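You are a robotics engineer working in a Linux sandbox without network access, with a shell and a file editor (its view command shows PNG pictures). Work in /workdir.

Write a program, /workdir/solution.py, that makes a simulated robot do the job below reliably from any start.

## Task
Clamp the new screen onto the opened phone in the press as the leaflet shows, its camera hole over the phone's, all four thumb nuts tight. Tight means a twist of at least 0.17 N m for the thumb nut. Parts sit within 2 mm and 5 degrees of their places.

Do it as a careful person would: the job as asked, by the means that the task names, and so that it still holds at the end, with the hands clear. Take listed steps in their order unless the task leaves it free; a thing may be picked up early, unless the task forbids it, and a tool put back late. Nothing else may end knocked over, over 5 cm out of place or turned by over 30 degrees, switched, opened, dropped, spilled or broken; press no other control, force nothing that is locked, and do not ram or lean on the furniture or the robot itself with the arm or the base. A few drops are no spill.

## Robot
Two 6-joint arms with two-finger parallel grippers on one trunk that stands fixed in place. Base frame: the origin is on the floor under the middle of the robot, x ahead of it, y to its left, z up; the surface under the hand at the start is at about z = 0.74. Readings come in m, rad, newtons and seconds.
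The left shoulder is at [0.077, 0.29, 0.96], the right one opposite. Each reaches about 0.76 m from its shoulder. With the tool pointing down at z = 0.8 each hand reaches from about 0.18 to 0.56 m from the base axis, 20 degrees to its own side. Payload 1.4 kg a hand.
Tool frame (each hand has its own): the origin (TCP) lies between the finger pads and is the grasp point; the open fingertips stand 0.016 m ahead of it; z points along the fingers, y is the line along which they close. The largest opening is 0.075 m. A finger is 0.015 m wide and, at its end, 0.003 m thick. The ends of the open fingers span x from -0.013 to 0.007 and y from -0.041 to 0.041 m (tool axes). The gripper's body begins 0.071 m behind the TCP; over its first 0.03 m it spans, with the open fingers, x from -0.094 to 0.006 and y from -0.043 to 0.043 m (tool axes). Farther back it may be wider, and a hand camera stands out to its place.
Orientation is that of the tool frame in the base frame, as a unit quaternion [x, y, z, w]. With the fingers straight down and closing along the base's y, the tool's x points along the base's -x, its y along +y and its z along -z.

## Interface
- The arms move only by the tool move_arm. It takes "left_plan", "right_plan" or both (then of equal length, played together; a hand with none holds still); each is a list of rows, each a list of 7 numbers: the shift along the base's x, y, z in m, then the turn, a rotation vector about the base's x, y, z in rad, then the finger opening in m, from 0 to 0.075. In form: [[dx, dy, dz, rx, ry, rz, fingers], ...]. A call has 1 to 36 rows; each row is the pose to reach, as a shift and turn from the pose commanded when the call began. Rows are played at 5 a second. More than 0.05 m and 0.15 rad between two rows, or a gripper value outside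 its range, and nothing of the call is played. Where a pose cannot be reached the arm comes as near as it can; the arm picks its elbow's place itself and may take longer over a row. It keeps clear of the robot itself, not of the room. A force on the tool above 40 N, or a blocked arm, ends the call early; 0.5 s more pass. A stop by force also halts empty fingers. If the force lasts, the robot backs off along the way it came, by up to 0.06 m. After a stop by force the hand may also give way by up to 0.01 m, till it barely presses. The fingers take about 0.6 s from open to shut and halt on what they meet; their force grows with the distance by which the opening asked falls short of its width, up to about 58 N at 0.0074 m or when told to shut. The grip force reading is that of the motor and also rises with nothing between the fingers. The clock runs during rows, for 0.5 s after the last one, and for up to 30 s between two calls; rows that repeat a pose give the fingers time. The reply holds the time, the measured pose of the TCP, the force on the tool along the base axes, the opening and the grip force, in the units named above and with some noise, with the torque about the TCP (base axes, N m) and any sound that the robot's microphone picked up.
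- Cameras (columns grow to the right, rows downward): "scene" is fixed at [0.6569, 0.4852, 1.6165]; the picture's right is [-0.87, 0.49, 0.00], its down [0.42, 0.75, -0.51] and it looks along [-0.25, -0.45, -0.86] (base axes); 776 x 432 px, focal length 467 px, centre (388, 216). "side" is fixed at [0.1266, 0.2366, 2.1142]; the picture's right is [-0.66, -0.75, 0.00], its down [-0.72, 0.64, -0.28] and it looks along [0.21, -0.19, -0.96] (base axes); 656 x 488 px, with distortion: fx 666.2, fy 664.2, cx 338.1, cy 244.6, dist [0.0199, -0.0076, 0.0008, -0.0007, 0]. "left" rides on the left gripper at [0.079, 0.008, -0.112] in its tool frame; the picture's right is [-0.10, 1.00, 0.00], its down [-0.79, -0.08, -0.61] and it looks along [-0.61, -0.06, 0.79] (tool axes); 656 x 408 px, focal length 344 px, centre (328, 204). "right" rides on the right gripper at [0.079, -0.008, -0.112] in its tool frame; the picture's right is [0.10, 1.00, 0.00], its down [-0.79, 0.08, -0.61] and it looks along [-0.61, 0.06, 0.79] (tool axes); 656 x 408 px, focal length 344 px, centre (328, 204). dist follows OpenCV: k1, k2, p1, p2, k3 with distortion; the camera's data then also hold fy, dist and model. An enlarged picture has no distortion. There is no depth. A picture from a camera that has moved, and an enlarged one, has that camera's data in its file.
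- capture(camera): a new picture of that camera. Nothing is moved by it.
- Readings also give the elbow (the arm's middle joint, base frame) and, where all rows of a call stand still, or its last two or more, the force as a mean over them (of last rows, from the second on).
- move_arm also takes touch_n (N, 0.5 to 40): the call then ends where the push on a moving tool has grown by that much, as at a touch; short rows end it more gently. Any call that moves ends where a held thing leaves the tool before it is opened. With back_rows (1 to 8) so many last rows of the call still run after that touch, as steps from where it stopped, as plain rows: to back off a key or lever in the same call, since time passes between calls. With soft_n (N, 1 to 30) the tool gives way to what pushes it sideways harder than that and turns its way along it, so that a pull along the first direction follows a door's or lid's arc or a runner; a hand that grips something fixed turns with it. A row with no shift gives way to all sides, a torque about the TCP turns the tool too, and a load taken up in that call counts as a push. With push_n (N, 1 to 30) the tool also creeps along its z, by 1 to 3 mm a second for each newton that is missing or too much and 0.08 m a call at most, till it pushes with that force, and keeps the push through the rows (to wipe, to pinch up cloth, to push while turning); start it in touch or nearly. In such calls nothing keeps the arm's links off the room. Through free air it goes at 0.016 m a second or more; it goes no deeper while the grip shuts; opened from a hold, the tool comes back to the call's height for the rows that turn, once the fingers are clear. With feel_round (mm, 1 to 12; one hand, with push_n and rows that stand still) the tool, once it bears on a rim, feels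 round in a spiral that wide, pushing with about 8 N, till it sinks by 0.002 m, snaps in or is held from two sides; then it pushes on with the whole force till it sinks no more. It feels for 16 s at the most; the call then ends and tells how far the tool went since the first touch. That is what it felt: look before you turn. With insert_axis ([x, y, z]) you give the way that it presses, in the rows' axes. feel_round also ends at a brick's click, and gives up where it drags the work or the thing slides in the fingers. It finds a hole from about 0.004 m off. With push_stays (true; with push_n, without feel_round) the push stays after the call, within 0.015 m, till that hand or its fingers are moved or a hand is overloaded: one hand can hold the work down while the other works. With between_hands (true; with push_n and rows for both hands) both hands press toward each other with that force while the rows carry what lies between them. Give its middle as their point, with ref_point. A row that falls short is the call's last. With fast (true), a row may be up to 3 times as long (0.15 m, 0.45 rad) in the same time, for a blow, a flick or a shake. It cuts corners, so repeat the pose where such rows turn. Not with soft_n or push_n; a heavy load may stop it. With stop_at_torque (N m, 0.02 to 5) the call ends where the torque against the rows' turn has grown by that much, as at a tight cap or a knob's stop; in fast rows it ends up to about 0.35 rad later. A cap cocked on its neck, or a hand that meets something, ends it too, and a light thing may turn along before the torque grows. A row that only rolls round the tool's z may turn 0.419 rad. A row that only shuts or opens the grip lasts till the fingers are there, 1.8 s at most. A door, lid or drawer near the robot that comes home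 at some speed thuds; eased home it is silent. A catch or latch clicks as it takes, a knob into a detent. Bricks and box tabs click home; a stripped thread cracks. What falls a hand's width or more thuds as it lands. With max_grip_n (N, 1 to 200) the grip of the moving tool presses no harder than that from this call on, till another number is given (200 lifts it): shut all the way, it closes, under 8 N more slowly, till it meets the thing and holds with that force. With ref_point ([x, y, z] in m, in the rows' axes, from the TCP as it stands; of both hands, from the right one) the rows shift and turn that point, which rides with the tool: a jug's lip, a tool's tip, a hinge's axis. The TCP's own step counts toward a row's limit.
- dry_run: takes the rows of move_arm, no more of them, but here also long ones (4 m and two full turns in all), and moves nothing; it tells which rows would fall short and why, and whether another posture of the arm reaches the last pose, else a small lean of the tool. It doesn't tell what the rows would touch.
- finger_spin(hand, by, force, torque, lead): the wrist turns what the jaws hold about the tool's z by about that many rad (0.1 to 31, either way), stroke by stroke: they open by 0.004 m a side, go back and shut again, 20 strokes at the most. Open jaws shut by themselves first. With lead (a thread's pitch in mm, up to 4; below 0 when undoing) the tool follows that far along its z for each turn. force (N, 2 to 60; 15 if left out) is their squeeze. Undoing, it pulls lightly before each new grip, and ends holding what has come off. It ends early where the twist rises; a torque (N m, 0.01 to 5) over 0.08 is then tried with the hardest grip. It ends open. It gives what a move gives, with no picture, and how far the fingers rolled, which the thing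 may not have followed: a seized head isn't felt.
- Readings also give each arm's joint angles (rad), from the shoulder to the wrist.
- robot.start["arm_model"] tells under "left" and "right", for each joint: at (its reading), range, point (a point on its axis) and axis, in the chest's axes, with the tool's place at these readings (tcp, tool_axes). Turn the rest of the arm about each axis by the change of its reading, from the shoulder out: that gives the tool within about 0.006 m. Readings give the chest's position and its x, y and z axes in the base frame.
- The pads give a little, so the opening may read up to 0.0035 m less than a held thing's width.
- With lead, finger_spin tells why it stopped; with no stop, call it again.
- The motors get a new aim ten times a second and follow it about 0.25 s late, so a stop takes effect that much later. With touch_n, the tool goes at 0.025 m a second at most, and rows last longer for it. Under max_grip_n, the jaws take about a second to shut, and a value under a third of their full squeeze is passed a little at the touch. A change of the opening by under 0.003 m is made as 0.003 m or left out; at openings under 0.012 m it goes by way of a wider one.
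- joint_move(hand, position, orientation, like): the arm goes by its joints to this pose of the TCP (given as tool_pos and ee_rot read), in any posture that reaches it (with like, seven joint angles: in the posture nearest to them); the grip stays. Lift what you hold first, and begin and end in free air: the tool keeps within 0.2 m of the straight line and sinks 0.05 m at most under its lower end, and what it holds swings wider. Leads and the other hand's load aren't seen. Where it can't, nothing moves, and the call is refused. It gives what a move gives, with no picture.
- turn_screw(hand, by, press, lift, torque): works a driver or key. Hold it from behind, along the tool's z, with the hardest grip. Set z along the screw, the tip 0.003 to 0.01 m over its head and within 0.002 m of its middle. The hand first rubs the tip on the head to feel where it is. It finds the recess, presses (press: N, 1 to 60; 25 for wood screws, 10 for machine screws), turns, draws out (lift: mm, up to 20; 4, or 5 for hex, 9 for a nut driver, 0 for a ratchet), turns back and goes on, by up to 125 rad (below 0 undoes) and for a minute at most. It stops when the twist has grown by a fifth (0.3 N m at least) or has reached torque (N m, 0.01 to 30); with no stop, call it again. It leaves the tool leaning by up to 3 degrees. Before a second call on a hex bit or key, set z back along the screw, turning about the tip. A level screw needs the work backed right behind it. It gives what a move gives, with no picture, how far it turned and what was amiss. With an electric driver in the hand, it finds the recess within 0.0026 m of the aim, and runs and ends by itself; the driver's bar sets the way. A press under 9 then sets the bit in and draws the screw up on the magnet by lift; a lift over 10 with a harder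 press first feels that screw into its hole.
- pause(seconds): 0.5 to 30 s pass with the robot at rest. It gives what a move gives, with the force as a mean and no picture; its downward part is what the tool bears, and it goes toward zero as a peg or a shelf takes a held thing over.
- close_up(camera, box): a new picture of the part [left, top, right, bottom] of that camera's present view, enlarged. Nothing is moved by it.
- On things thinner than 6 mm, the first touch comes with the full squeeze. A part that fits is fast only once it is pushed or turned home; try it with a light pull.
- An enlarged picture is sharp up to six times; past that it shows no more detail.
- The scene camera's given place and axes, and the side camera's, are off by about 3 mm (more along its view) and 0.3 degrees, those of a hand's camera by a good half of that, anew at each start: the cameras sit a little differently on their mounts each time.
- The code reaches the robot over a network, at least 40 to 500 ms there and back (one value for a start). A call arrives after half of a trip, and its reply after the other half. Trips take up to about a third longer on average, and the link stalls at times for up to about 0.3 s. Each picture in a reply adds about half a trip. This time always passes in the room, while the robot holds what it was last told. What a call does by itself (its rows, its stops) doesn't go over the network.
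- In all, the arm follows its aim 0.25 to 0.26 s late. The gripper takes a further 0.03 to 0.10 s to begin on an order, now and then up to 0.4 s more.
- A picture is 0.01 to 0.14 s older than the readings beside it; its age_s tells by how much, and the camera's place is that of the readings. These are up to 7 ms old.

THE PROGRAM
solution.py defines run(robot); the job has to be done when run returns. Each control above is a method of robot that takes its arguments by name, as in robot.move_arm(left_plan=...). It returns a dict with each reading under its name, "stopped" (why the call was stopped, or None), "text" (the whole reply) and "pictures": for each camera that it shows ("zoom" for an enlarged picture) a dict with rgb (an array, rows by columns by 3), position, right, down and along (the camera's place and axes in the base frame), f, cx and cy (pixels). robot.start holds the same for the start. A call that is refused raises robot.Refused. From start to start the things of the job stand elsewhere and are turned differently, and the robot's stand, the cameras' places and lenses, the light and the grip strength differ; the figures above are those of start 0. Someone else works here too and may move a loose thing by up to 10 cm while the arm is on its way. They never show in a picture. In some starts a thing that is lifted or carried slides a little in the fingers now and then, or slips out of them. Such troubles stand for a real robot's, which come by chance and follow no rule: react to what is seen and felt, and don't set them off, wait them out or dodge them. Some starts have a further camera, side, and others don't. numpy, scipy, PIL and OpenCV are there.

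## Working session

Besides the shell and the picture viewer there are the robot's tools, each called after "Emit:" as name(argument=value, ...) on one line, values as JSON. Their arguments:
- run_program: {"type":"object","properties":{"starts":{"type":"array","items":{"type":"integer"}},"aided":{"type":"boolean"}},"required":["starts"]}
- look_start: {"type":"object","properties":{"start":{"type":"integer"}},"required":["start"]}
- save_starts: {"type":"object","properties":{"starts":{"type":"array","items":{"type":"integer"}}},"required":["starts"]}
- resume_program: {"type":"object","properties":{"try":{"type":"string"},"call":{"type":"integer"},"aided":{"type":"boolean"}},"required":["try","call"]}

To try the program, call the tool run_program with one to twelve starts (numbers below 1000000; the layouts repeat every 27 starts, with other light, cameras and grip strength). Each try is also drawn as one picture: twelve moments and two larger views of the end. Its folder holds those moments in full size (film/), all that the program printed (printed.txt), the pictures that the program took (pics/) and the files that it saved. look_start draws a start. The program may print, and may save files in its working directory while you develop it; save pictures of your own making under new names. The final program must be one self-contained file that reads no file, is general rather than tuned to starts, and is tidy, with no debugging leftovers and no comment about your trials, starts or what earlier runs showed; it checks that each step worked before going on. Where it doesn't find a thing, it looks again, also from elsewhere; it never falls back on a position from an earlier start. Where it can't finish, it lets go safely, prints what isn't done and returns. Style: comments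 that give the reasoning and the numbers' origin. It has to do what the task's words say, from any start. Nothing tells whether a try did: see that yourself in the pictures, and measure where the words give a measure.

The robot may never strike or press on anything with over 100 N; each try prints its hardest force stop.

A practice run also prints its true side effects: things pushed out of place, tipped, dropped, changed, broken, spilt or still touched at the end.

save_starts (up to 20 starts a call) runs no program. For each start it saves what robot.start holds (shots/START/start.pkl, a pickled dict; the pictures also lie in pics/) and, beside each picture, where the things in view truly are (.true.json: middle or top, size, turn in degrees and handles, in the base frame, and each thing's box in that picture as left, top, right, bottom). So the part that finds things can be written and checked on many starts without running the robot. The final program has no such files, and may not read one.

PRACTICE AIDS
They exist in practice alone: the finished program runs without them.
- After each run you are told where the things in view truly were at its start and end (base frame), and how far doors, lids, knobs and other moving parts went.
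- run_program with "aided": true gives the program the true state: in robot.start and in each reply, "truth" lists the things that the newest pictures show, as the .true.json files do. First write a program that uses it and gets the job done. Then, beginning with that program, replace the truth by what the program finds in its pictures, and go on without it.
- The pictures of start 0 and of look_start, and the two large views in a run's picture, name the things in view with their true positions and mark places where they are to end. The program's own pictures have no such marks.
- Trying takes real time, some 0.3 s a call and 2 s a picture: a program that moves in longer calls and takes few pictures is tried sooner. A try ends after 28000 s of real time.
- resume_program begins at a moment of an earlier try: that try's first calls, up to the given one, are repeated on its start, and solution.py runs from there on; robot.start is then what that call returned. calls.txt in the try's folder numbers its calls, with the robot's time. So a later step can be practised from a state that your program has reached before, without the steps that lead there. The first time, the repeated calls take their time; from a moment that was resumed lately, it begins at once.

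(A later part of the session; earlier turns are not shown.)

View /workdir/dev/m.png

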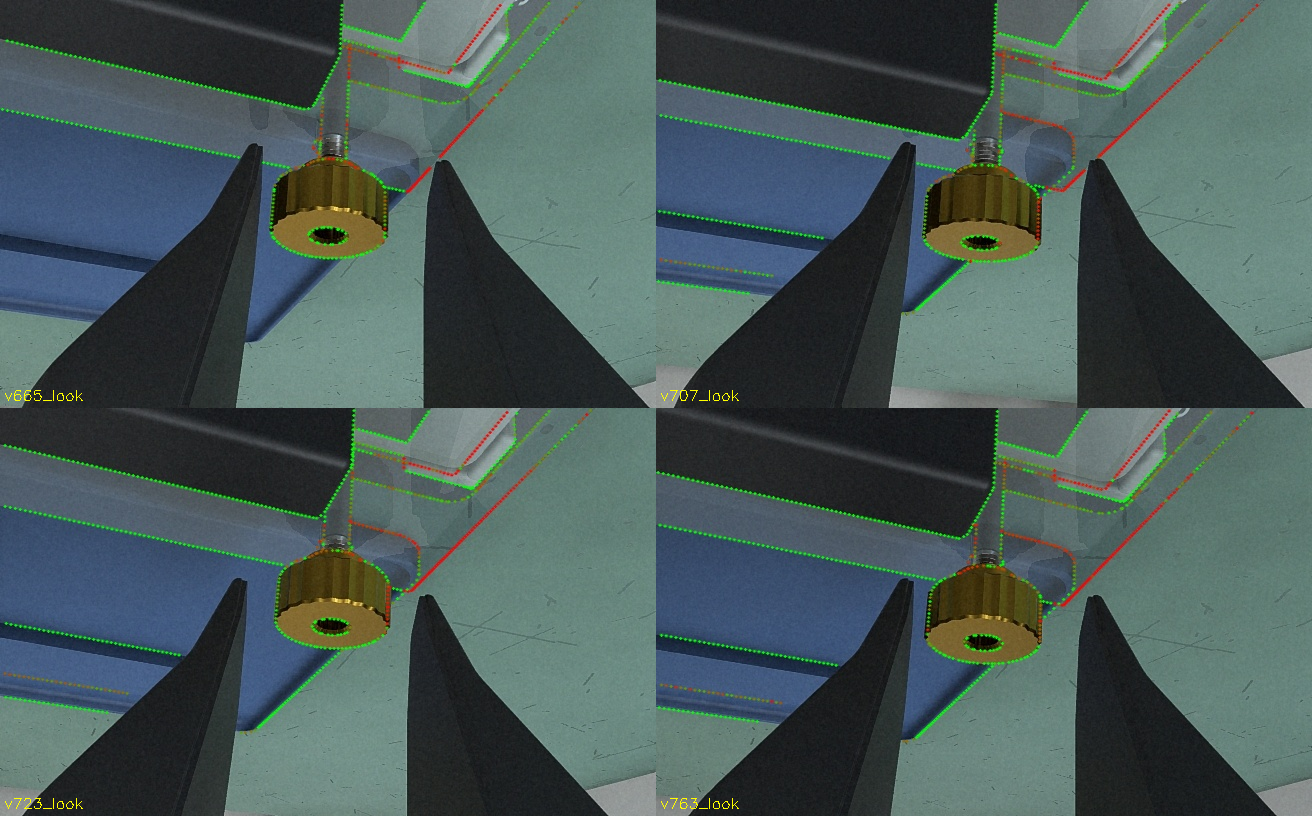

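```bash
cd /workdir && wc -l src/*.py dev/*.py && cat src/a_geometry.py src/b_models.py
```

```text
    83 src/a_geometry.py
   131 src/b_models.py
   316 src/c_vision.py
   237 src/d_arm.py
   193 src/e_bench.py
   149 src/f_plans.py
   268 src/g_job.py
   131 src/h_job.py
     9 dev/an1.py
    18 dev/an10.py
    22 dev/an11.py
     4 dev/an12.py
    20 dev/an2.py
    29 dev/an3.py
    19 dev/an4.py
     8 dev/an5.py
    17 dev/an6.py
    14 dev/an7.py
    22 dev/an8.py
     8 dev/an9.py
    69 dev/base.py
    48 dev/cal.py
    96 dev/debug.py
     6 dev/ed.py
     6 dev/full.py
    48 dev/kin.py
     2 dev/lib.py
    10 dev/mont.py
    32 dev/p1.py
    30 dev/p2.py
    17 dev/plot.py
    16 dev/summ.py
    26 dev/t1.py
    24 dev/t2.py
    27 dev/t3.py
    54 dev/t4.py
    28 dev/t5.py
    15 dev/t6.py
    10 dev/t7.py
    19 dev/t8.py
    32 dev/tools.py
    27 dev/tri.py
     7 dev/v.py
   383 dev/vis.py
    19 dev/x1.py
    24 dev/x2.py
    11 dev/x3.py
    20 dev/x4.py
    15 dev/x5.py
     7 dev/x6.py
    31 dev/x7.py
     9 dev/x8.py
    23 dev/x9.py
  2889 total
"""Clamps a new screen onto an opened phone in the screen press.

The leaflet's order is: red pad, phone, screen, clear plate, four thumb nuts, with both camera holes at the
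end of the bed that is away from the robot.

The arms are soft and their readings are off by millimetres and degrees, while the bed's guides leave half a
millimetre.  So nothing is done by dead reckoning: the outlines of small 3-D models are fitted to the pictures,
which tells where the fingers, the held part and the bed are relative to each other, and the arm is moved by
the difference.  Lengths are in metres, except in the models and where MM is written.
"""
from collections import Counter

import cv2
import numpy as np
from scipy.spatial import ConvexHull
from scipy.spatial.transform import Rotation

MM = 1e-3
DEG = np.pi / 180
TABLE = 0.74


class Trouble(Exception):
    """A step did not work out; the caller may look again and repeat it."""


# ---------------------------------------------------------------------------------------------------- poses

def turn(vector):
    return cv2.Rodrigues(np.array(vector, float))[0]


def unturn(matrix):
    return Rotation.from_matrix(matrix).as_rotvec()


def wrap(angle, period=2 * np.pi):
    return (angle + period / 2) % period - period / 2


class Pose:
    """A place p and axes R.  Small changes are 6-vectors: a shift, then a turn about p, both in base axes."""

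    def __init__(self, p=(0, 0, 0), R=None):
        self.p = np.array(p, float)
        self.R = np.eye(3) if R is None else R

    def __matmul__(self, other):
        return Pose(self.p + self.R @ other.p, self.R @ other.R)

    def __call__(self, points):
        return np.asarray(points) @ self.R.T + self.p

    def inv(self):
        return Pose(-self.R.T @ self.p, self.R.T)

    def moved(self, change):
        return Pose(self.p + change[:3], turn(change[3:]) @ self.R)

    def minus(self, other):
        return np.r_[self.p - other.p, unturn(self.R @ other.R.T)]

    def raised(self, height):
        return Pose(self.p + [0, 0, height], self.R)

    @property
    def yaw(self):
        return np.arctan2(self.R[1, 0], self.R[0, 0])

    @property
    def tilt(self):
        return np.arccos(np.clip(self.R[2, 2], -1, 1))


def flat(x, y, z, yaw=0.0):
    return Pose([x, y, z], turn([0, 0, yaw]))


def spread(shift, angle, axes=None):
    """Square root of a pose's covariance, from standard deviations in mm and degrees along the given axes."""
    sizes = np.diag(np.r_[np.ones(3) * shift * MM, np.ones(3) * angle * DEG])
    return sizes if axes is None else np.kron(np.eye(2), axes) @ sizes


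# --------------------------------------------------------------------------------------------------- models

# What tells the inside of a thing from what is around it: weights on the step in log R, G, B across its
# outline, divided by a typical step.  Steps in the logarithm do not depend on a camera's gain or colour cast.
CUES = {
    'red': np.array([1, -.5, -.5]) / .40,
    'light': np.array([1, 1, 1]) / .75,
    'dark': np.array([-1, -1, -1]) / .75,
    'gold': np.array([.6, .4, -1]) / .40,
    'green': np.array([-1, 1, 0]) / .30,
    'grey': np.array([.6, -1, .4]) / .10,       # against the green mat
    'blue': np.array([0, -1, 1]) / .25,
    'clear': np.array([1, .3, -.3]) / .12,      # the plate is a thin milky veil
    'any': None,                                # steel mirrors whatever is near
}


class Solid:
    """A convex solid.  With a cue its outline is looked for in pictures; if opaque it hides other outlines, and
    if opaque or `hard` it is in the hand's way."""

    def __init__(self, points, cue=None, opaque=True, hard=False, weight=1.0):
        self.points, self.opaque, self.hard, self.weight = np.array(points) * MM, opaque, opaque or hard, weight
        self.low, self.high = self.points.min(0), self.points.max(0)
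        self.cue = list(CUES).index(cue) if cue else None
        self.centre = self.points.mean(0)
        self.radius = np.linalg.norm(self.points - self.centre, axis=1).max()
        hull = ConvexHull(self.points)
        self.triangles, self.planes = self.points[hull.simplices], np.unique(hull.equations.round(7), axis=0)
        edges = [(np.delete(hull.simplices[i], k), hull.equations[[i, j]])
                 for i, others in enumerate(hull.neighbors) for k, j in enumerate(others)
                 if i < j and hull.equations[i, :3] @ hull.equations[j, :3] < 1 - 1e-7]
        self.edges = self.points[np.array([ends for ends, _ in edges])]
        self.edge_faces = np.array([faces for _, faces in edges])

    def distance(self, points):
        """How far points lie outside the solid (a little too small near its edges)."""
        return (points @ self.planes[:, :3].T + self.planes[:, 3]).max(1)

    def entry(self, origin, rays):
        """How far along each ray it enters the solid; infinite where it misses."""
        slope = rays @ self.planes[:, :3].T
        with np.errstate(divide='ignore', invalid='ignore'):
            t = -(self.planes[:, :3] @ origin + self.planes[:, 3]) / slope
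        enter = np.where(slope < 0, t, -np.inf).max(1)
        leave = np.where(slope > 0, t, np.inf).min(1)
        return np.where((enter < leave) & (leave > 0), enter, np.inf)


def skin(solids, spacing):
    """Points about `spacing` apart all over the solids."""
    points = []
    for a, b, c in np.vstack([solid.triangles for solid in solids]):
        n = int(np.linalg.norm([b - a, c - a, c - b], axis=1).max() / spacing) + 1
        points += [a + (i * (b - a) + j * (c - a)) / n for i in range(n + 1) for j in range(n + 1 - i)]
    points = np.array(points)
    return points[np.unique(np.rint(points / spacing * [1, 2, 1]), axis=0, return_index=True)[1]]


def slab(length, width, low, high, corner=0.0, bevel=0.0, at=(0, 0), **looks):
    """A box with rounded corners and bevelled rims."""
    arc = np.linspace(0, 1, 7 if corner > 2 else 3) if corner else np.array([.5])
    levels = [(low, bevel), (low + bevel, 0), (high - bevel, 0), (high, bevel)] if bevel else [(low, 0), (high, 0)]
    points = []
    for z, inset in levels:
        r = max(corner - inset, 0.01)
        for k, (sx, sy) in enumerate([(1, 1), (-1, 1), (-1, -1), (1, -1)]):
            points += [[at[0] + sx * (length / 2 - inset - r) + r * np.cos(a),
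                        at[1] + sy * (width / 2 - inset - r) + r * np.sin(a), z] for a in np.pi / 2 * (k + arc)]
    return Solid(points, **looks)


def disc(diameter, low, high, bevel=0.0, **more):
    return slab(diameter + .01, diameter + .01, low, high, diameter / 2, bevel, **more)


def patch(length, width, z, **more):
    return slab(length, width, z, z + .05, opaque=False, **more)


def spot(diameter, z, **more):
    return disc(diameter, z, z + .05, opaque=False, **more)


def pad(width):
    return [slab(125.7, width, 0, 8, 4.8, .5, cue='red')]


def tray(length, width):
    """The blue outline, the floor, and the four sides of the rim."""
    rims = [slab(length - 14, 5, 0, 11, at=(0, s * (width / 2 - 2.5))) for s in (1, -1)]
    rims += [slab(5, width - 14, 0, 11, at=(s * (length / 2 - 2.5), 0)) for s in (1, -1)]
    return [slab(length, width, 0, 11, 11, 1, cue='blue', opaque=False, weight=.5), slab(length - 8, width - 8, 0, 4)] + rims


# Sizes in mm, as measured in enlarged pictures.  Each model has its origin in the middle of its underside and
# x along its length, toward the camera hole where it has one.
RIM = 11 * MM
CORNERS = [(1, 1), (-1, -1), (1, -1), (-1, 1)]
STUDS = [(42 * sx, 50 * sy) for sx, sy in CORNERS]       # in crosswise order
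MODELS = {
    'bed': [slab(166, 132, 2, 14, 7, 1, cue='grey')]
    + [disc(5.7, 14, 45, at=at, cue='any') for at in STUDS]
    + [disc(5.85, 45, 58, .6, at=at, cue='any') for at in STUDS]
    + [slab(16.8, 4, 14, 33.8, .9, .6, at=(59.0 * sx, 32.4 * sy), cue='light') for sx, sy in CORNERS]
    + [slab(4, 16.8, 14, 33.8, .9, .6, at=(65.4 * sx, 26.0 * sy), cue='light') for sx, sy in CORNERS],
    'pad': pad(59.6),
    'phone': [slab(125.6, 59, 0, 9, 4.5, .7, cue='gold', weight=.4),
              patch(116.1, 50.6, 9, corner=3, cue='light'),
              patch(58.5, 42.3, 9, at=(-12.2, 0), cue='dark'),
              patch(24.3, 42.3, 9, at=(33, 0), cue='green'),
              patch(8.5, 22.2, 9, at=(-50.6, 0), cue='red'),
              spot(8.9, 9, at=(51.5, 0), cue='dark')],
    'screen': [slab(125.9, 59.9, 0, 3, 5, .4, cue='light'),
               patch(93.7, 51.4, 3, at=(-.7, 0), cue='dark'),
               spot(8.9, 3, at=(52.6, 0), cue='dark')],
    'plate': [slab(51.7, 13.7, 12, 36, 1.2, .8, cue='dark'),
              slab(131.7, 123.8, 0, 12, opaque=False, hard=True),
              patch(131.7, 123.8, 11.8, cue='clear'),
              patch(118, 54, 4, cue='clear', weight=.3)]
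    + [spot(7.6, 11.8, at=at, cue='any') for at in STUDS],
    'nut': [disc(23.6, 4.4, 15, .4, cue='gold'), disc(12.6, 0, 4.4, .4, cue='gold', weight=.5), spot(8, 15, cue='dark')],
    'parts tray': tray(220, 226),
    'phone tray': tray(200, 226) + [slab(116, 50, 4, 11, at=(0, 45), cue='any', weight=.3)],
}

# Heights over the table.
GUIDE_TOP, STUD_TOP = 33.8 * MM, 58 * MM
LEVELS = {'pad': 14 * MM, 'phone': 22 * MM, 'screen': 31 * MM, 'plate': 34 * MM}     # undersides, in the leaflet's order
NUT_SET_ON, NUT_DOWN, PITCH = 52 * MM, 46 * MM, 1 * MM       # a nut's underside before and after its six turns
```

```bash
cd /workdir && cat src/c_vision.py
```

```text
# --------------------------------------------------------------------------------------------------- vision

class Body:
    """Solids with a pose.  If `doubt` is given, fit() may move it that far from `prior`."""

    def __init__(self, solids, pose, doubt=None):
        self.solids = solids
        self.expect(pose, doubt)

    def expect(self, pose, doubt=None):
        self.pose, self.prior, self.doubt = pose, pose, doubt


class Rider:
    """Solids that move with another body, as the fingers do with the hand."""
    doubt = None

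    def __init__(self, solids, carrier, offset=Pose()):
        self.solids, self.carrier, self.offset = solids, carrier, offset

    @property
    def pose(self):
        return self.carrier.pose @ self.offset


def given_pose(picture):
    """The camera's pose as the robot tells it; the axes come rounded and are made square again."""
    u, _, vt = np.linalg.svd(np.array([picture['right'], picture['down'], picture['along']], float).T)
    return Pose(picture['position'], u @ vt)


class View:
    """A picture from the camera `name`, which sits at `lens` on the body `mount`."""

    def __init__(self, picture, mount, lens=Pose(), name=None):
        self.rgb = np.ascontiguousarray(picture['rgb'], np.float32)
        self.size = np.array(self.rgb.shape[1::-1])
        self.f = float(picture['f'])
        self.centre = np.array([picture['cx'], picture['cy']]) - .5       # pixel k covers k to k + 1
        self.mount, self.lens, self.name = mount, lens, name

    @property
    def pose(self):
        return self.mount.pose @ self.lens

    def project(self, points):
        local = self.pose.inv()(points)
        depth = np.maximum(local[..., 2], 1e-3)
        return local[..., :2] / depth[..., None] * self.f + self.centre, depth

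    def rays(self, pixels):
        xy = (np.asarray(pixels) - self.centre) / self.f
        return np.concatenate([xy, np.ones_like(xy[..., :1])], -1) @ self.pose.R.T

    def slopes(self, points, directions, pivot):
        """How far the points' pixels move along `directions` for a small change of pose about `pivot`."""
        pixels, depth = self.project(points)
        slope = np.c_[directions * self.f, ((self.centre - pixels) * directions).sum(1)] / depth[:, None]
        slope = slope @ self.pose.R.T
        return np.c_[slope, np.cross(points - pivot, slope)]

    def levelled(self, low, high, z, pixel):
        """The picture as if the camera looked straight down: there a thing looks the same wherever it lies."""
        eye = self.pose.p
        f = (eye[2] - z) / pixel
        size = np.ceil((np.array(high) - low) / pixel).astype(int)
        picture = {'rgb': np.zeros((size[1], size[0], 3)), 'f': f,
                   'cx': (eye[0] - low[0]) / pixel, 'cy': (high[1] - eye[1]) / pixel}
        level = View(picture, Body([], Pose(eye, np.diag([1., -1, -1]))))
        source, depth = self.project(eye + level.rays(np.dstack(np.meshgrid(*map(np.arange, size)))))
        blur = max(0.4 * pixel * self.f / (np.median(depth) * (eye[2] - z)), 0.1)
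        level.rgb = cv2.remap(cv2.GaussianBlur(self.rgb, (0, 0), blur), source.astype(np.float32), None,
                              cv2.INTER_LINEAR, borderMode=cv2.BORDER_REPLICATE)
        return level


class Outline:
    """Points on the outlines of some bodies that a view should show, with their outward normals."""

    def __init__(self, view, bodies, hiding=(), spacing=4.0):
        self.view, self.bodies = view, bodies
        self.keep(np.concatenate([self.trace(b, s, spacing) for b, body in enumerate(bodies)
                                  for s, solid in enumerate(body.solids) if solid.cue is not None]))
        pixels, depth = view.project(self.points())
        self.keep(self.table[(depth > .02) & (pixels > 2).all(1) & (pixels < view.size - 3).all(1)])
        self.keep(self.table[self.unhidden(list(bodies) + list(hiding))])

    def keep(self, table):
        self.table, self.local, self.weight = table, table[:, :3], table[:, 5]
        self.normal = table[:, 3:5] / np.maximum(np.linalg.norm(table[:, 3:5], axis=1, keepdims=True), 1e-12)
        self.body, self.solid, self.cue = table[:, 6:9].T.astype(int)

    def trace(self, b, s, spacing):
        """A solid's outline consists of the edges between a face turned toward the camera and one turned away."""
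        pose, solid, eye = self.bodies[b].pose, self.bodies[b].solids[s], self.view.pose
        origin = pose.inv()(eye.p)
        front = solid.edge_faces[..., :3] @ origin + solid.edge_faces[..., 3] > 0
        first, second = (solid.edges[front[:, 0] != front[:, 1]] - origin).transpose(1, 0, 2)
        normal = np.cross(first, second)
        normal *= -np.sign(normal @ (solid.centre - origin))[:, None]
        seen_length = np.arctan2(np.linalg.norm(normal, axis=1), (first * second).sum(1)) * self.view.f
        run = np.r_[0, np.cumsum(seen_length)]
        along = np.arange(min(spacing, run[-1]) / 2, run[-1], spacing)
        k = np.searchsorted(run, along, side='right') - 1
        points = origin + first[k] + ((along - run[k]) / seen_length[k])[:, None] * (second - first)[k]
        return np.c_[points, normal[k] @ pose.R.T @ eye.R[:, :2], np.tile([solid.weight, b, s, solid.cue], (len(k), 1))]

    def unhidden(self, bodies):
        """False for points behind or within 3 px of something nearer, or in front of something of the same colour."""
        eye = self.view.pose.p
        pixels, depth = self.view.project(self.points())
        rays = [self.view.rays(pixels + aside * self.normal) for aside in (.3, 3)]
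        unit = rays[0] / np.linalg.norm(rays[0], axis=1, keepdims=True)
        shown = np.ones(len(depth), bool)
        for b, body in enumerate(bodies):
            pose = body.pose
            origin, own = pose.inv()(eye), self.body == b
            # A ray 3 px beside a point may meet the face that the point lies on somewhat earlier.
            limit = depth - .7 * MM - 12 * depth / self.view.f * own
            for s, solid in enumerate(body.solids):
                if not solid.opaque:
                    continue
                toward = pose(solid.centre) - eye
                near = shown & (toward @ toward - (unit @ toward) ** 2 < (1.2 * solid.radius) ** 2)
                near &= ~(own & (self.solid == s))
                if near.any():
                    entry = np.minimum(*(solid.entry(origin, ray[near] @ pose.R) for ray in rays))
                    shown[near] = (entry >= limit[near]) & ~((self.cue[near] == solid.cue) & np.isfinite(entry))
        return shown

    def points(self):
        points = np.zeros_like(self.local)
        for b, body in enumerate(self.bodies):
            points[self.body == b] = body.pose(self.local[self.body == b])
        return points

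    def scan(self, reach):
        """Notes the colour steps within `reach` px across the outline: where they are and how well they suit."""
        self.start = self.view.project(self.points())[0]
        steps = np.arange(-reach, reach + 1)
        self.place = self.score = np.zeros((len(self.start), len(steps)))
        if not len(self.start):
            return
        lines = self.start[:, None] + np.arange(-reach - 2, reach + 3)[:, None] * self.normal[:, None]
        tangent = self.normal[:, None, ::-1] * [1, -1]
        colour = np.mean([cv2.remap(self.view.rgb, (lines + k * tangent).astype(np.float32), None, cv2.INTER_LINEAR,
                                    borderMode=cv2.BORDER_REPLICATE) for k in (-1.3, 0, 1.3)], 0)

        def at(values, offset):
            return values[:, 2 + offset:2 + offset + len(steps)]

        log = np.log(colour + 12)           # the offset keeps the grain in black from counting as steps
        step = (at(log, -1) + at(log, -2) - at(log, 1) - at(log, 2)) / 2
        score = np.linalg.norm(step, axis=2) / .35
        for k, cue in enumerate(CUES.values()):
            if cue is not None:
                score[self.cue == k] = step[self.cue == k] @ cue
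        before, here, after = (np.linalg.norm(at(colour, k + 1) - at(colour, k - 1), axis=2) for k in (-1, 0, 1))
        peak = (here >= before) & (here > after) & (here > 4)
        self.place = steps + peak * .5 * (before - after) / np.minimum(before - 2 * here + after, -1e-6)
        self.score = peak * np.tanh(np.maximum(score, 0))

    def match(self, width):
        """Each point's distance to its likeliest edge, and the trust in that edge (0 to 1)."""
        pixels = self.view.project(self.points())[0]
        gap = self.place - ((pixels - self.start) * self.normal).sum(1)[:, None]
        trust = self.score / (1 + (gap / width) ** 2) ** 2
        best = np.arange(len(gap)), trust.argmax(1)
        return gap[best], trust[best]


def support(outlines, bodies, width=2.0):
    """The share of the bodies' outlines that has a suitable edge; a few points alone count for little."""
    found = total = 0
    for outline in outlines:
        chosen = np.array([body in bodies for body in outline.bodies])[outline.body]
        found += outline.weight[chosen] @ outline.match(width)[1][chosen]
        total += outline.weight[chosen].sum()
    return found / (total + 6)


def fit(views, bodies, hiding=(), widths=(6, 3, 1.5), spacing=4.0):
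    """Moves the doubtful bodies and cameras till the outlines lie on the pictures' edges (Gauss-Newton).

    Each of `widths` is one round, in which edges much farther off than that many pixels are ignored."""
    free = [body for body in dict.fromkeys(list(bodies) + [view.mount for view in views]) if body.doubt is not None]
    slots = {body: slice(6 * i, 6 * i + 6) for i, body in enumerate(free)}
    for width in widths:
        outlines = [Outline(view, bodies, hiding, spacing) for view in views]
        for outline in outlines:
            outline.scan(int(2.5 * width) + 2)
        for _ in range(5 if free else 0):
            normal, pull = np.zeros((6 * len(free),) * 2), np.zeros(6 * len(free))
            for body, slot in slots.items():
                normal[slot, slot] = np.linalg.inv(body.doubt @ body.doubt.T)
                pull[slot] = normal[slot, slot] @ body.prior.minus(body.pose)
            for outline in outlines:
                view, points = outline.view, outline.points()
                gap, trust = outline.match(width)
                slopes = np.zeros((len(gap), len(pull)))
                for b, body in enumerate(bodies):
                    if body in slots:
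                        own = outline.body == b
                        slopes[own, slots[body]] = view.slopes(points[own], outline.normal[own], body.pose.p)
                if view.mount in slots:
                    slopes[:, slots[view.mount]] = -view.slopes(points, outline.normal, view.mount.pose.p)
                weighted = slopes.T * (trust * outline.weight / (width ** 2 + 1))
                normal += weighted @ slopes
                pull += weighted @ gap
            covariance = np.linalg.inv(normal)
            for body, slot in slots.items():
                body.pose, body.covariance = body.pose.moved(covariance[slot] @ pull), covariance[slot, slot]
    return outlines


class EdgeMaps(dict):
    """For each cue and each of 16 directions: how much every pixel of a shrunk view looks like such an edge."""

    def __init__(self, view, scale, border):
        small = cv2.resize(view.rgb, None, fx=scale, fy=scale, interpolation=cv2.INTER_AREA)
        self.log, self.scale, self.border = np.log(cv2.GaussianBlur(small, (0, 0), .6) + 12), scale, border

    def __missing__(self, key):
        cue = list(CUES.values())[key[0]]
        channel = self.log @ np.float32(CUES['light'] if cue is None else cue)
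        gx, gy = cv2.Sobel(channel, -1, 1, 0), cv2.Sobel(channel, -1, 0, 1)
        size = np.hypot(gx, gy) + 1e-6
        strength = np.tanh(size / 3.5)          # Sobel gives about 3.5 for a soft step of 1
        for k, angle in enumerate(np.float32(np.arange(16) * np.pi / 8)):
            facing = -(gx * np.cos(angle) + gy * np.sin(angle)) / size
            like = strength * np.square(np.square(facing if cue is None else np.maximum(facing, 0)))
            like = cv2.blur(cv2.dilate(like, np.ones((2, 2))), (2, 2), anchor=(0, 0))
            self[key[0], k] = np.pad(like, self.border)
        return self[key]

    def votes(self, outline, pixels, reach):
        """The outline's mean likeness when drawn at `pixels`, for every shift up to `reach` (x, y)."""
        rx, ry = reach
        total = np.zeros((2 * ry + 1, 2 * rx + 1), np.float32)
        places = np.rint((pixels + .5) * self.scale - .5).astype(int) + self.border
        bins = np.rint(np.arctan2(outline.normal[:, 1], outline.normal[:, 0]) / (np.pi / 8)).astype(int) % 16
        for (x, y), k, cue, weight in zip(places, bins, outline.cue, outline.weight):
            part = self[cue, k][max(y - ry, 0):y + ry + 1, max(x - rx, 0):x + rx + 1]
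            if part.shape == total.shape:
                cv2.scaleAdd(part, weight, total, total)
        return total / outline.weight.sum()


def seek(view, mover, bodies, hiding=(), scale=.5, draws=200):
    """Finds `mover`, which is the one body or else the view's mount, from farther off than fit() can.

    Poses drawn from its doubt are slid over the shrunk picture, and the best few are fitted."""
    outline = Outline(view, bodies, hiding)
    if len(outline.table) < 8:
        return
    outline.keep(outline.table[::len(outline.table) // 130 + 1])
    home, shapes, shifts = view.project(outline.points())[0], [], []
    for draw in np.random.default_rng(0).normal(size=(draws, 6)) * np.linspace(0, 1.4, draws)[:, None] ** .5:
        mover.pose = mover.prior.moved(mover.doubt @ draw)
        pixels = view.project(outline.points())[0]
        shifts.append((pixels - home).mean(0))
        shapes.append(pixels - shifts[-1])
    reach = np.clip(np.ceil(3 * np.std(shifts, 0) * scale).astype(int) + 2, 3, 40)
    maps, guesses = EdgeMaps(view, scale, 2 * reach.max()), []
    for pixels in shapes:
        _, best, _, where = cv2.minMaxLoc(maps.votes(outline, pixels, reach))
        guesses.append((best, pixels + (where - reach) / scale))
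    tried, results, movable = [], [], list(dict.fromkeys([mover] + list(bodies)))
    for _, targets in sorted(guesses, key=lambda guess: -guess[0])[:draws // 4]:
        if len(tried) < 5 and all(np.abs(targets - other).mean() * scale > 1.2 for other in tried):
            tried.append(targets)
            for body in movable:
                body.pose = body.prior
            drag(mover, outline, targets)
            fitted = fit([view], bodies, hiding, (2 / scale, 1 / scale), 3 / scale)
            results.append((support(fitted, bodies, 1 / scale), [body.pose for body in movable]))
    for body, pose in zip(movable, max(results, key=lambda result: result[0])[1]):
        body.pose = pose


def drag(mover, outline, targets):
    """Gives `mover` the likeliest pose that brings the outline's points near the target pixels."""
    view, stiffness = outline.view, np.linalg.inv(mover.doubt @ mover.doubt.T)
    for _ in range(3):
        points = outline.points()
        slopes = np.vstack([view.slopes(points, np.tile(axis, (len(points), 1)), mover.pose.p) for axis in np.eye(2)])
        slopes *= -1 if mover is view.mount else 1
        gaps = (targets - view.project(points)[0]).T.ravel()
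        weighted = slopes.T * 10 / len(points)
        pull = weighted @ gaps + stiffness @ mover.prior.minus(mover.pose)
        mover.pose = mover.pose.moved(np.linalg.solve(weighted @ slopes + stiffness, pull))


def sweep(view, solids, low, high, z, period, count, pixel=2 * MM):
    """The likeliest poses of a thing that lies flat at height z between the corners `low` and `high`.

    It looks the same after a turn by `period`."""
    size = max(np.linalg.norm(solid.points[:, :2], axis=1).max() for solid in solids)
    middle, reach = (np.array(low) + high) / 2, np.ceil((np.array(high) - low) / 2 / pixel).astype(int)
    level = view.levelled(np.array(low) - 1.3 * size, np.array(high) + 1.3 * size, z + 8 * MM, pixel)
    maps, found = EdgeMaps(level, 1, 4), []
    for yaw in np.arange(0, period + 1e-9, 2.5 * pixel / size):       # the far corner moves 2.5 px a step
        outline = Outline(level, [Body(solids, flat(*middle, z, yaw))], spacing=np.clip(size / pixel / 10, 1, 5))
        votes = maps.votes(outline, level.project(outline.points())[0], reach)
        for _ in range(count if period == 0 else 2):
            _, best, _, where = cv2.minMaxLoc(votes)
            found.append((best, flat(*middle + (where - reach) * [pixel, -pixel], z, yaw)))
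            cv2.circle(votes, where, int(12 * MM / pixel), 0, -1)
    poses = []
    for _, pose in sorted(found, key=lambda entry: -entry[0]):
        if len(poses) < count and all(np.linalg.norm(pose.p - other.p) > 8 * MM
                                      or abs(wrap(pose.yaw - other.yaw, period + 1e-9)) > 12 * DEG for other in poses):
            poses.append(pose)
    return poses
```

```bash
cd /workdir && cat src/d_arm.py
```

```text
# ----------------------------------------------------------------------------------------------------- arms

# The links as robot.start["arm_model"] gives them.  The joints are counted here as: swing about the vertical,
# upper arm from the vertical, elbow, wrist pitch, wrist yaw, roll.
SHOULDER, SHOULDER_AHEAD = np.array([.06, .30, 0]), .02      # from the chest; the right one is mirrored
UPPER_ARM, FOREARM, FOREARM_BEND, WRIST = .264, np.hypot(.245, .06), np.arctan2(.06, .245), .074
HAND = np.array([.044, 0, .1663])                            # from the wrist's yaw axis to the TCP, tool axes
DOWN = np.diag([-1., 1, -1])                                 # fingers straight down, closing along y
# The joints' ranges.  The elbow is straight at 0.24 rad, but near there a millimetre of reach takes a large turn.
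LOWEST = np.array([-1.5, -1.5, .50, -1.53, -1.53, -2.05])
HIGHEST = np.array([1.5, 2.0, 3.0, 1.53, 1.53, 2.05])
# A link stays behind its motor by the gear's play, and the motor behind its aim because of friction.  These are
# the lags that slow moves to and fro show in the readings and in the hand's pictures, in rad.
PLAY = np.array([2.6, 1, 0, 0, .9, .5]) * 1e-3
LAG = np.array([4.7, 17.5, 8, 5.7, 7.5, 8]) * 1e-3 + PLAY
STIFFNESS = np.array([80, 80, 80, 10, 10, 10])               # N m per rad: a newton bends the arm by 3 to 6 mm
# Frequencies of waves from which any error can be built that changes smoothly over about 0.7 rad of the joints.
WAVES = np.random.default_rng(0).normal(size=(6, 24)) / .7
SIGHT = turn([0, -34 * DEG, 0])                              # tool axes turned so that z runs from the camera to the TCP
WIDE_OPEN = 75 * MM
FINGERTIP, HALF_TIP = 15 * MM, 6 * MM                        # the tip's flat end: how far ahead, half its width


def leaning(yaw, lean):
    """Tool axes with the fingers leaning from straight down toward the heading `yaw`."""
    return turn([0, 0, yaw]) @ turn([0, -lean, 0]) @ DOWN


def fingers(opening, cue=None):
    """The two fingers, each as its tip and its root, as measured in the hand cameras' pictures."""
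    # Cross-sections: z, then x of the front and back edge, then the thickness at the front and back edge.
    sections = [(14.8, -5.7, 5.9, 2.2, 2.8), (-10, -25.6, 5.3, 3, 7.7), (-60, -66, 11, 6, 28)]
    return [Solid([(x, side * (opening / MM / 2 + y), z) for z, front, back, thin, thick in sections[k:k + 2]
                   for x, y in [(front, 0), (front, thin), (back, 0), (back, thick)]], cue=None if k else cue)
            for side in (1, -1) for k in (0, 1)]


GRIPPER_BODY = [slab(106, 128, -100, -58, at=(-41, 0))]
HAND_CAMERA = [slab(32, 42, -136, -104, at=(85, 0))]
FINGER_SKIN, BODY_SKIN = skin(fingers(2 * MM), 4 * MM), skin(GRIPPER_BODY + HAND_CAMERA, 9 * MM)


def hand_skin(opening):
    """Points all over the hand, in the tool's frame."""
    return np.vstack([FINGER_SKIN + np.sign(FINGER_SKIN) * [0, opening / 2 - MM, 0], BODY_SKIN])


class Arm:
    """One arm.  Poses that it is given are true ones; it learns from its camera how they differ from its readings."""

    def __init__(self, robot, hand):
        self.robot, self.hand, self.side = robot, hand, 1 if hand == 'left' else -1
        self.base = np.array(robot.start['chest position']) + SHOULDER * [1, self.side, 1]
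        self.motors, self.slack = None, np.zeros(6)
        self.note(robot.start)
        self.aim, self.opening, self.told_opening = self.read, WIDE_OPEN, WIDE_OPEN
        self.sag, self.yielding = np.zeros(6), np.zeros(6)
        self.given_lens = self.lens = self.read.inv() @ given_pose(robot.start['pictures'][hand])
        count = self.causes(self.read).shape[1]
        self.belief, self.doubt, self.latest = np.zeros(count), np.eye(count), np.zeros(6)
        self.load = self.grip = None        # the thing in the fingers, and its pose in the tool's frame

    def note(self, reply):
        """Takes in the readings; the pose is corrected for the play, which follows from how the motors moved."""
        told = Pose(reply[self.hand + '_tool_pos'], Rotation.from_quat(reply[self.hand + '_ee_rot']).as_matrix())
        before, self.motors = self.motors, self.joints(told)
        if before is not None:
            self.slack = np.clip(self.slack + before - self.motors, -PLAY, PLAY)
        self.read = told.moved(self.pose_at(self.motors + self.slack).minus(self.pose_at(self.motors)))
        self.width = reply[self.hand + '_gripper_width']
        self.force, self.torque = np.array(reply[self.hand + '_ft_force']), np.array(reply[self.hand + '_ft_torque'])

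    # Kinematics, in terms of the readings.

    def joints(self, pose):
        """The joint angles for a tool pose or an array of them; what is too far off is drawn toward the shoulder."""
        x, y, z = np.moveaxis(pose.p - pose.R @ HAND - self.base, -1, 0)
        swing, axes = np.arctan2(y, x), pose.R @ DOWN
        ahead = np.cos(swing) * axes[..., 0, 2] + np.sin(swing) * axes[..., 1, 2]
        across = np.cos(swing)[..., None] * axes[..., 1, :] - np.sin(swing)[..., None] * axes[..., 0, :]
        pitch = np.arctan2(ahead, axes[..., 2, 2])
        r, h = np.hypot(x, y) - SHOULDER_AHEAD + WRIST * np.sin(pitch), z + WRIST * np.cos(pitch)
        bend = np.arccos(np.clip((r * r + h * h - UPPER_ARM ** 2 - FOREARM ** 2) / (2 * UPPER_ARM * FOREARM), -1, .985))
        upper = np.arctan2(r, h) - np.arctan2(FOREARM * np.sin(bend), UPPER_ARM + FOREARM * np.cos(bend))
        return np.stack([swing, upper, bend + FOREARM_BEND, pitch + np.pi - upper - bend - FOREARM_BEND,
                         -np.arcsin(np.clip(across[..., 2], -1, 1)), np.arctan2(across[..., 0], across[..., 1])], -1)

    def pose_at(self, joints):
        swing, upper, elbow, wrist, yaw, roll = joints
        fore, pitch = upper + elbow - FOREARM_BEND, upper + elbow + wrist - np.pi
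        r = SHOULDER_AHEAD + UPPER_ARM * np.sin(upper) + FOREARM * np.sin(fore) - WRIST * np.sin(pitch)
        h = UPPER_ARM * np.cos(upper) + FOREARM * np.cos(fore) - WRIST * np.cos(pitch)
        R = turn([0, 0, swing]) @ turn([0, pitch, 0]) @ turn([yaw, 0, 0]) @ turn([0, 0, roll]) @ DOWN
        return Pose(self.base + [r * np.cos(swing), r * np.sin(swing), h] + R @ HAND, R)

    def strain(self, read):
        """How ill a pose suits fine work: near 0 with a bent elbow, 3 at the limit of reach, infinite beyond."""
        joints = self.joints(read)
        slack = np.minimum(joints - LOWEST, HIGHEST - joints).min(-1)
        return np.where(slack > 0, 2 * np.exp((LOWEST[2] - joints[..., 2]) / .25) + np.exp(-slack / .1), np.inf)

    # The difference between the true pose and the reading, learnt with a Kalman filter.

    def causes(self, read):
        """How unknowns of size one make up that difference at a reading.

        One part is fixed in the room (it includes the scene camera's error, up to 20 mm on the table), one turns
        with the tool, and one changes with the posture.  Together they are "some mm and 2 to 6 degrees"."""
        phases = self.joints(read) @ WAVES
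        posture = np.r_[np.cos(phases), np.sin(phases)] / np.sqrt(len(phases))
        return np.hstack([spread(np.array([9, 9, 4]), 1.5), spread(3, 1.8, read.R), np.kron(posture, spread(3.5, 1))])

    def learn(self, true, covariance):
        """Takes in a sighting of the true pose.  What it leaves unexplained (play, load) holds till the next long move."""
        causes, error = self.causes(self.read), true.minus(self.read)
        noise = 4 * covariance + spread(1.2, .3) ** 2
        gain = np.linalg.solve(causes @ self.doubt @ causes.T + noise, causes @ self.doubt).T
        self.belief = self.belief + gain @ (error - causes @ self.belief)
        self.doubt = self.doubt - gain @ causes @ self.doubt
        self.latest = error - causes @ self.belief

    @property
    def pose(self):
        return self.read.moved(self.causes(self.read) @ self.belief + self.latest)

    def reading_for(self, pose):
        read = pose
        for _ in range(2):
            read = pose.moved(-self.causes(read) @ self.belief - self.latest)
        return read

    # Motion.

    def play(self, aims, **options):
        """Plays aims (in terms of the readings) as rows, in as many calls as that takes.

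        Returns False where the torque asked for in the options has ended it."""
        steps = [self.aim] * 2 * (self.opening != self.told_opening)      # rows that stand still wait for the fingers
        self.told_opening, speed = self.opening, 3 if options.get('fast') else 1
        for before, aim in zip([self.aim] + aims, aims):
            change = aim.minus(before) / speed
            count = int(max(np.linalg.norm(change[:3]) / .049, np.linalg.norm(change[3:]) / .147)) + 1
            steps += [before.moved(change * speed * (k + 1) / count) for k in range(count)]
        for k in range(0, len(steps), 36):
            rows = [[*map(float, aim.minus(self.aim)), float(self.opening)] for aim in steps[k:k + 36]]
            reply = self.robot.move_arm(**{self.hand + '_plan': rows}, **options)
            self.note(reply)
            self.aim = steps[k + len(rows) - 1]
            if reply['stopped']:
                self.aim = self.read            # after a stop the robot holds the pose that it got to
                if 'stop_at_torque' in options and 'torque' in reply['stopped']:
                    return False
                raise Trouble(f'the {self.hand} arm stopped: {reply["stopped"]}')
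        return True

    def slopes(self, joints):
        """How the tool's pose changes with each joint."""
        pose = self.pose_at(joints)
        return np.array([self.pose_at(joints + nudge).minus(pose) / 1e-5 for nudge in 1e-5 * np.eye(6)])

    def steer(self, targets, push=None, learning=.4, **options):
        """Takes the joints through the targets, with each aim ahead of its target by the joint's lag.

        For a `push` (a force at the TCP) the aims go farther, by as much as the joints will yield to it.
        In free air, what remains of a joint's miss is sag, and `learning` of it is made up for from then on."""
        before = self.yielding * (push is not None)
        self.yielding = np.zeros(6) if push is None else self.slopes(targets[-1])[:, :3] @ push / STIFFNESS
        path = np.array([self.joints(self.read)] + targets) + np.linspace(before, self.yielding, len(targets) + 1)
        ways = np.tanh(np.diff(path, axis=0) / .0015)
        whole = self.play([self.pose_at(joints) for joints in path[1:] + LAG * ways + self.sag], **options)
        if push is None:
            miss, stuck = targets[-1] - self.joints(self.read), LAG * (1 - abs(ways[-1]))
            self.sag = self.sag + learning * (miss - np.clip(miss, -stuck, stuck))
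        return whole

    def line(self, start, end, step):
        """Poses from `start` to `end`, about `step` apart at the most and closer near the ends.

        They go round the shoulder, and heading and tilt change separately, so that a held part stays level."""
        def parts(pose):
            x, y, z = pose.p - self.base
            swing, heading = np.arctan2(y, x), np.arctan2(-pose.R[0, 1], pose.R[1, 1])
            tilt = unturn(turn([0, 0, -heading]) @ pose.R @ DOWN)
            return np.r_[swing, np.hypot(x, y), z, wrap(heading - swing), tilt]

        def whole(swing, radius, z, heading, *tilt):
            return Pose(self.base + [radius * np.cos(swing), radius * np.sin(swing), z],
                        turn([0, 0, swing + heading]) @ turn(tilt) @ DOWN)

        first, change = parts(start), parts(end) - parts(start)
        # A turn counts as the way of a point 0.2 m from its axis.
        count = int(1.3 * max(np.linalg.norm(end.p - start.p), .2 * np.linalg.norm(change[3:])) / step) + 1
        shares = np.arange(1, count + 1) / count
        return [whole(*first + change * share) for share in shares - np.sin(2 * np.pi * shares) / 18]

    def move(self, *poses, step=.03, push=None, **options):
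        reads = [self.read] + [self.reading_for(pose) for pose in poses]
        return self.steer([np.clip(self.joints(read), LOWEST - .1, HIGHEST) for start, end in zip(reads, reads[1:])
                           for read in self.line(start, end, step)], push, **options)

    def settle(self, pose, within, rise=.7):
        """Corrects the pose till the reading is `within` that distance; an error in height counts `rise` times.

        Each correction scatters by up to a millimetre, so this is repeated till one is good enough."""
        goal, weights, sag = self.reading_for(pose), np.array([1, 1, rise, .06, .06, .1]), self.sag
        for _ in range(8):
            miss, joints = weights * goal.minus(self.read), self.joints(self.read)
            if np.linalg.norm(miss) < within:
                break
            # Small corrections go to the wrist: the swing has play, and shoulder and elbow stick most.
            slopes, reluctance = weights * self.slopes(joints), np.diag([.04, .06, .06, .02, .01, .01]) ** 2
            self.steer([joints + np.linalg.solve(slopes @ slopes.T + reluctance, slopes @ miss)], learning=.6)
        self.sag = sag + .3 * (self.sag - sag)          # most of what was made up for here was scatter

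    def touch_down(self, pose):
        """Lowers the tool to a pose where it meets something, and presses lightly.  True if it got there."""
        self.move(pose, step=.004, push=np.zeros(3))
        for force in (1.5, 3):
            self.move(pose, push=np.array([0, 0, -force]))
            if self.pose.p[2] < pose.p[2] + 1 * MM:
                break
        return self.pose.p[2] < pose.p[2] + 2 * MM

    def wait(self):
        """Lets the hand come to rest: after a quick move it swings for another 0.3 s."""
        self.note(self.robot.pause(seconds=.5))

    def set_fingers(self, opening, force=None):
        self.opening = min(opening, WIDE_OPEN)
        self.play([self.aim], **({'max_grip_n': force} if force else {}))

    @property
    def rest(self):
        """The arm folded away to its own side, where it hides nothing from a camera above the table."""
        heading = self.side * 45 * DEG
        return Pose([*self.base[:2] + .19 * np.array([np.cos(heading), np.sin(heading)]), TABLE + .16], leaning(heading, 0))
```

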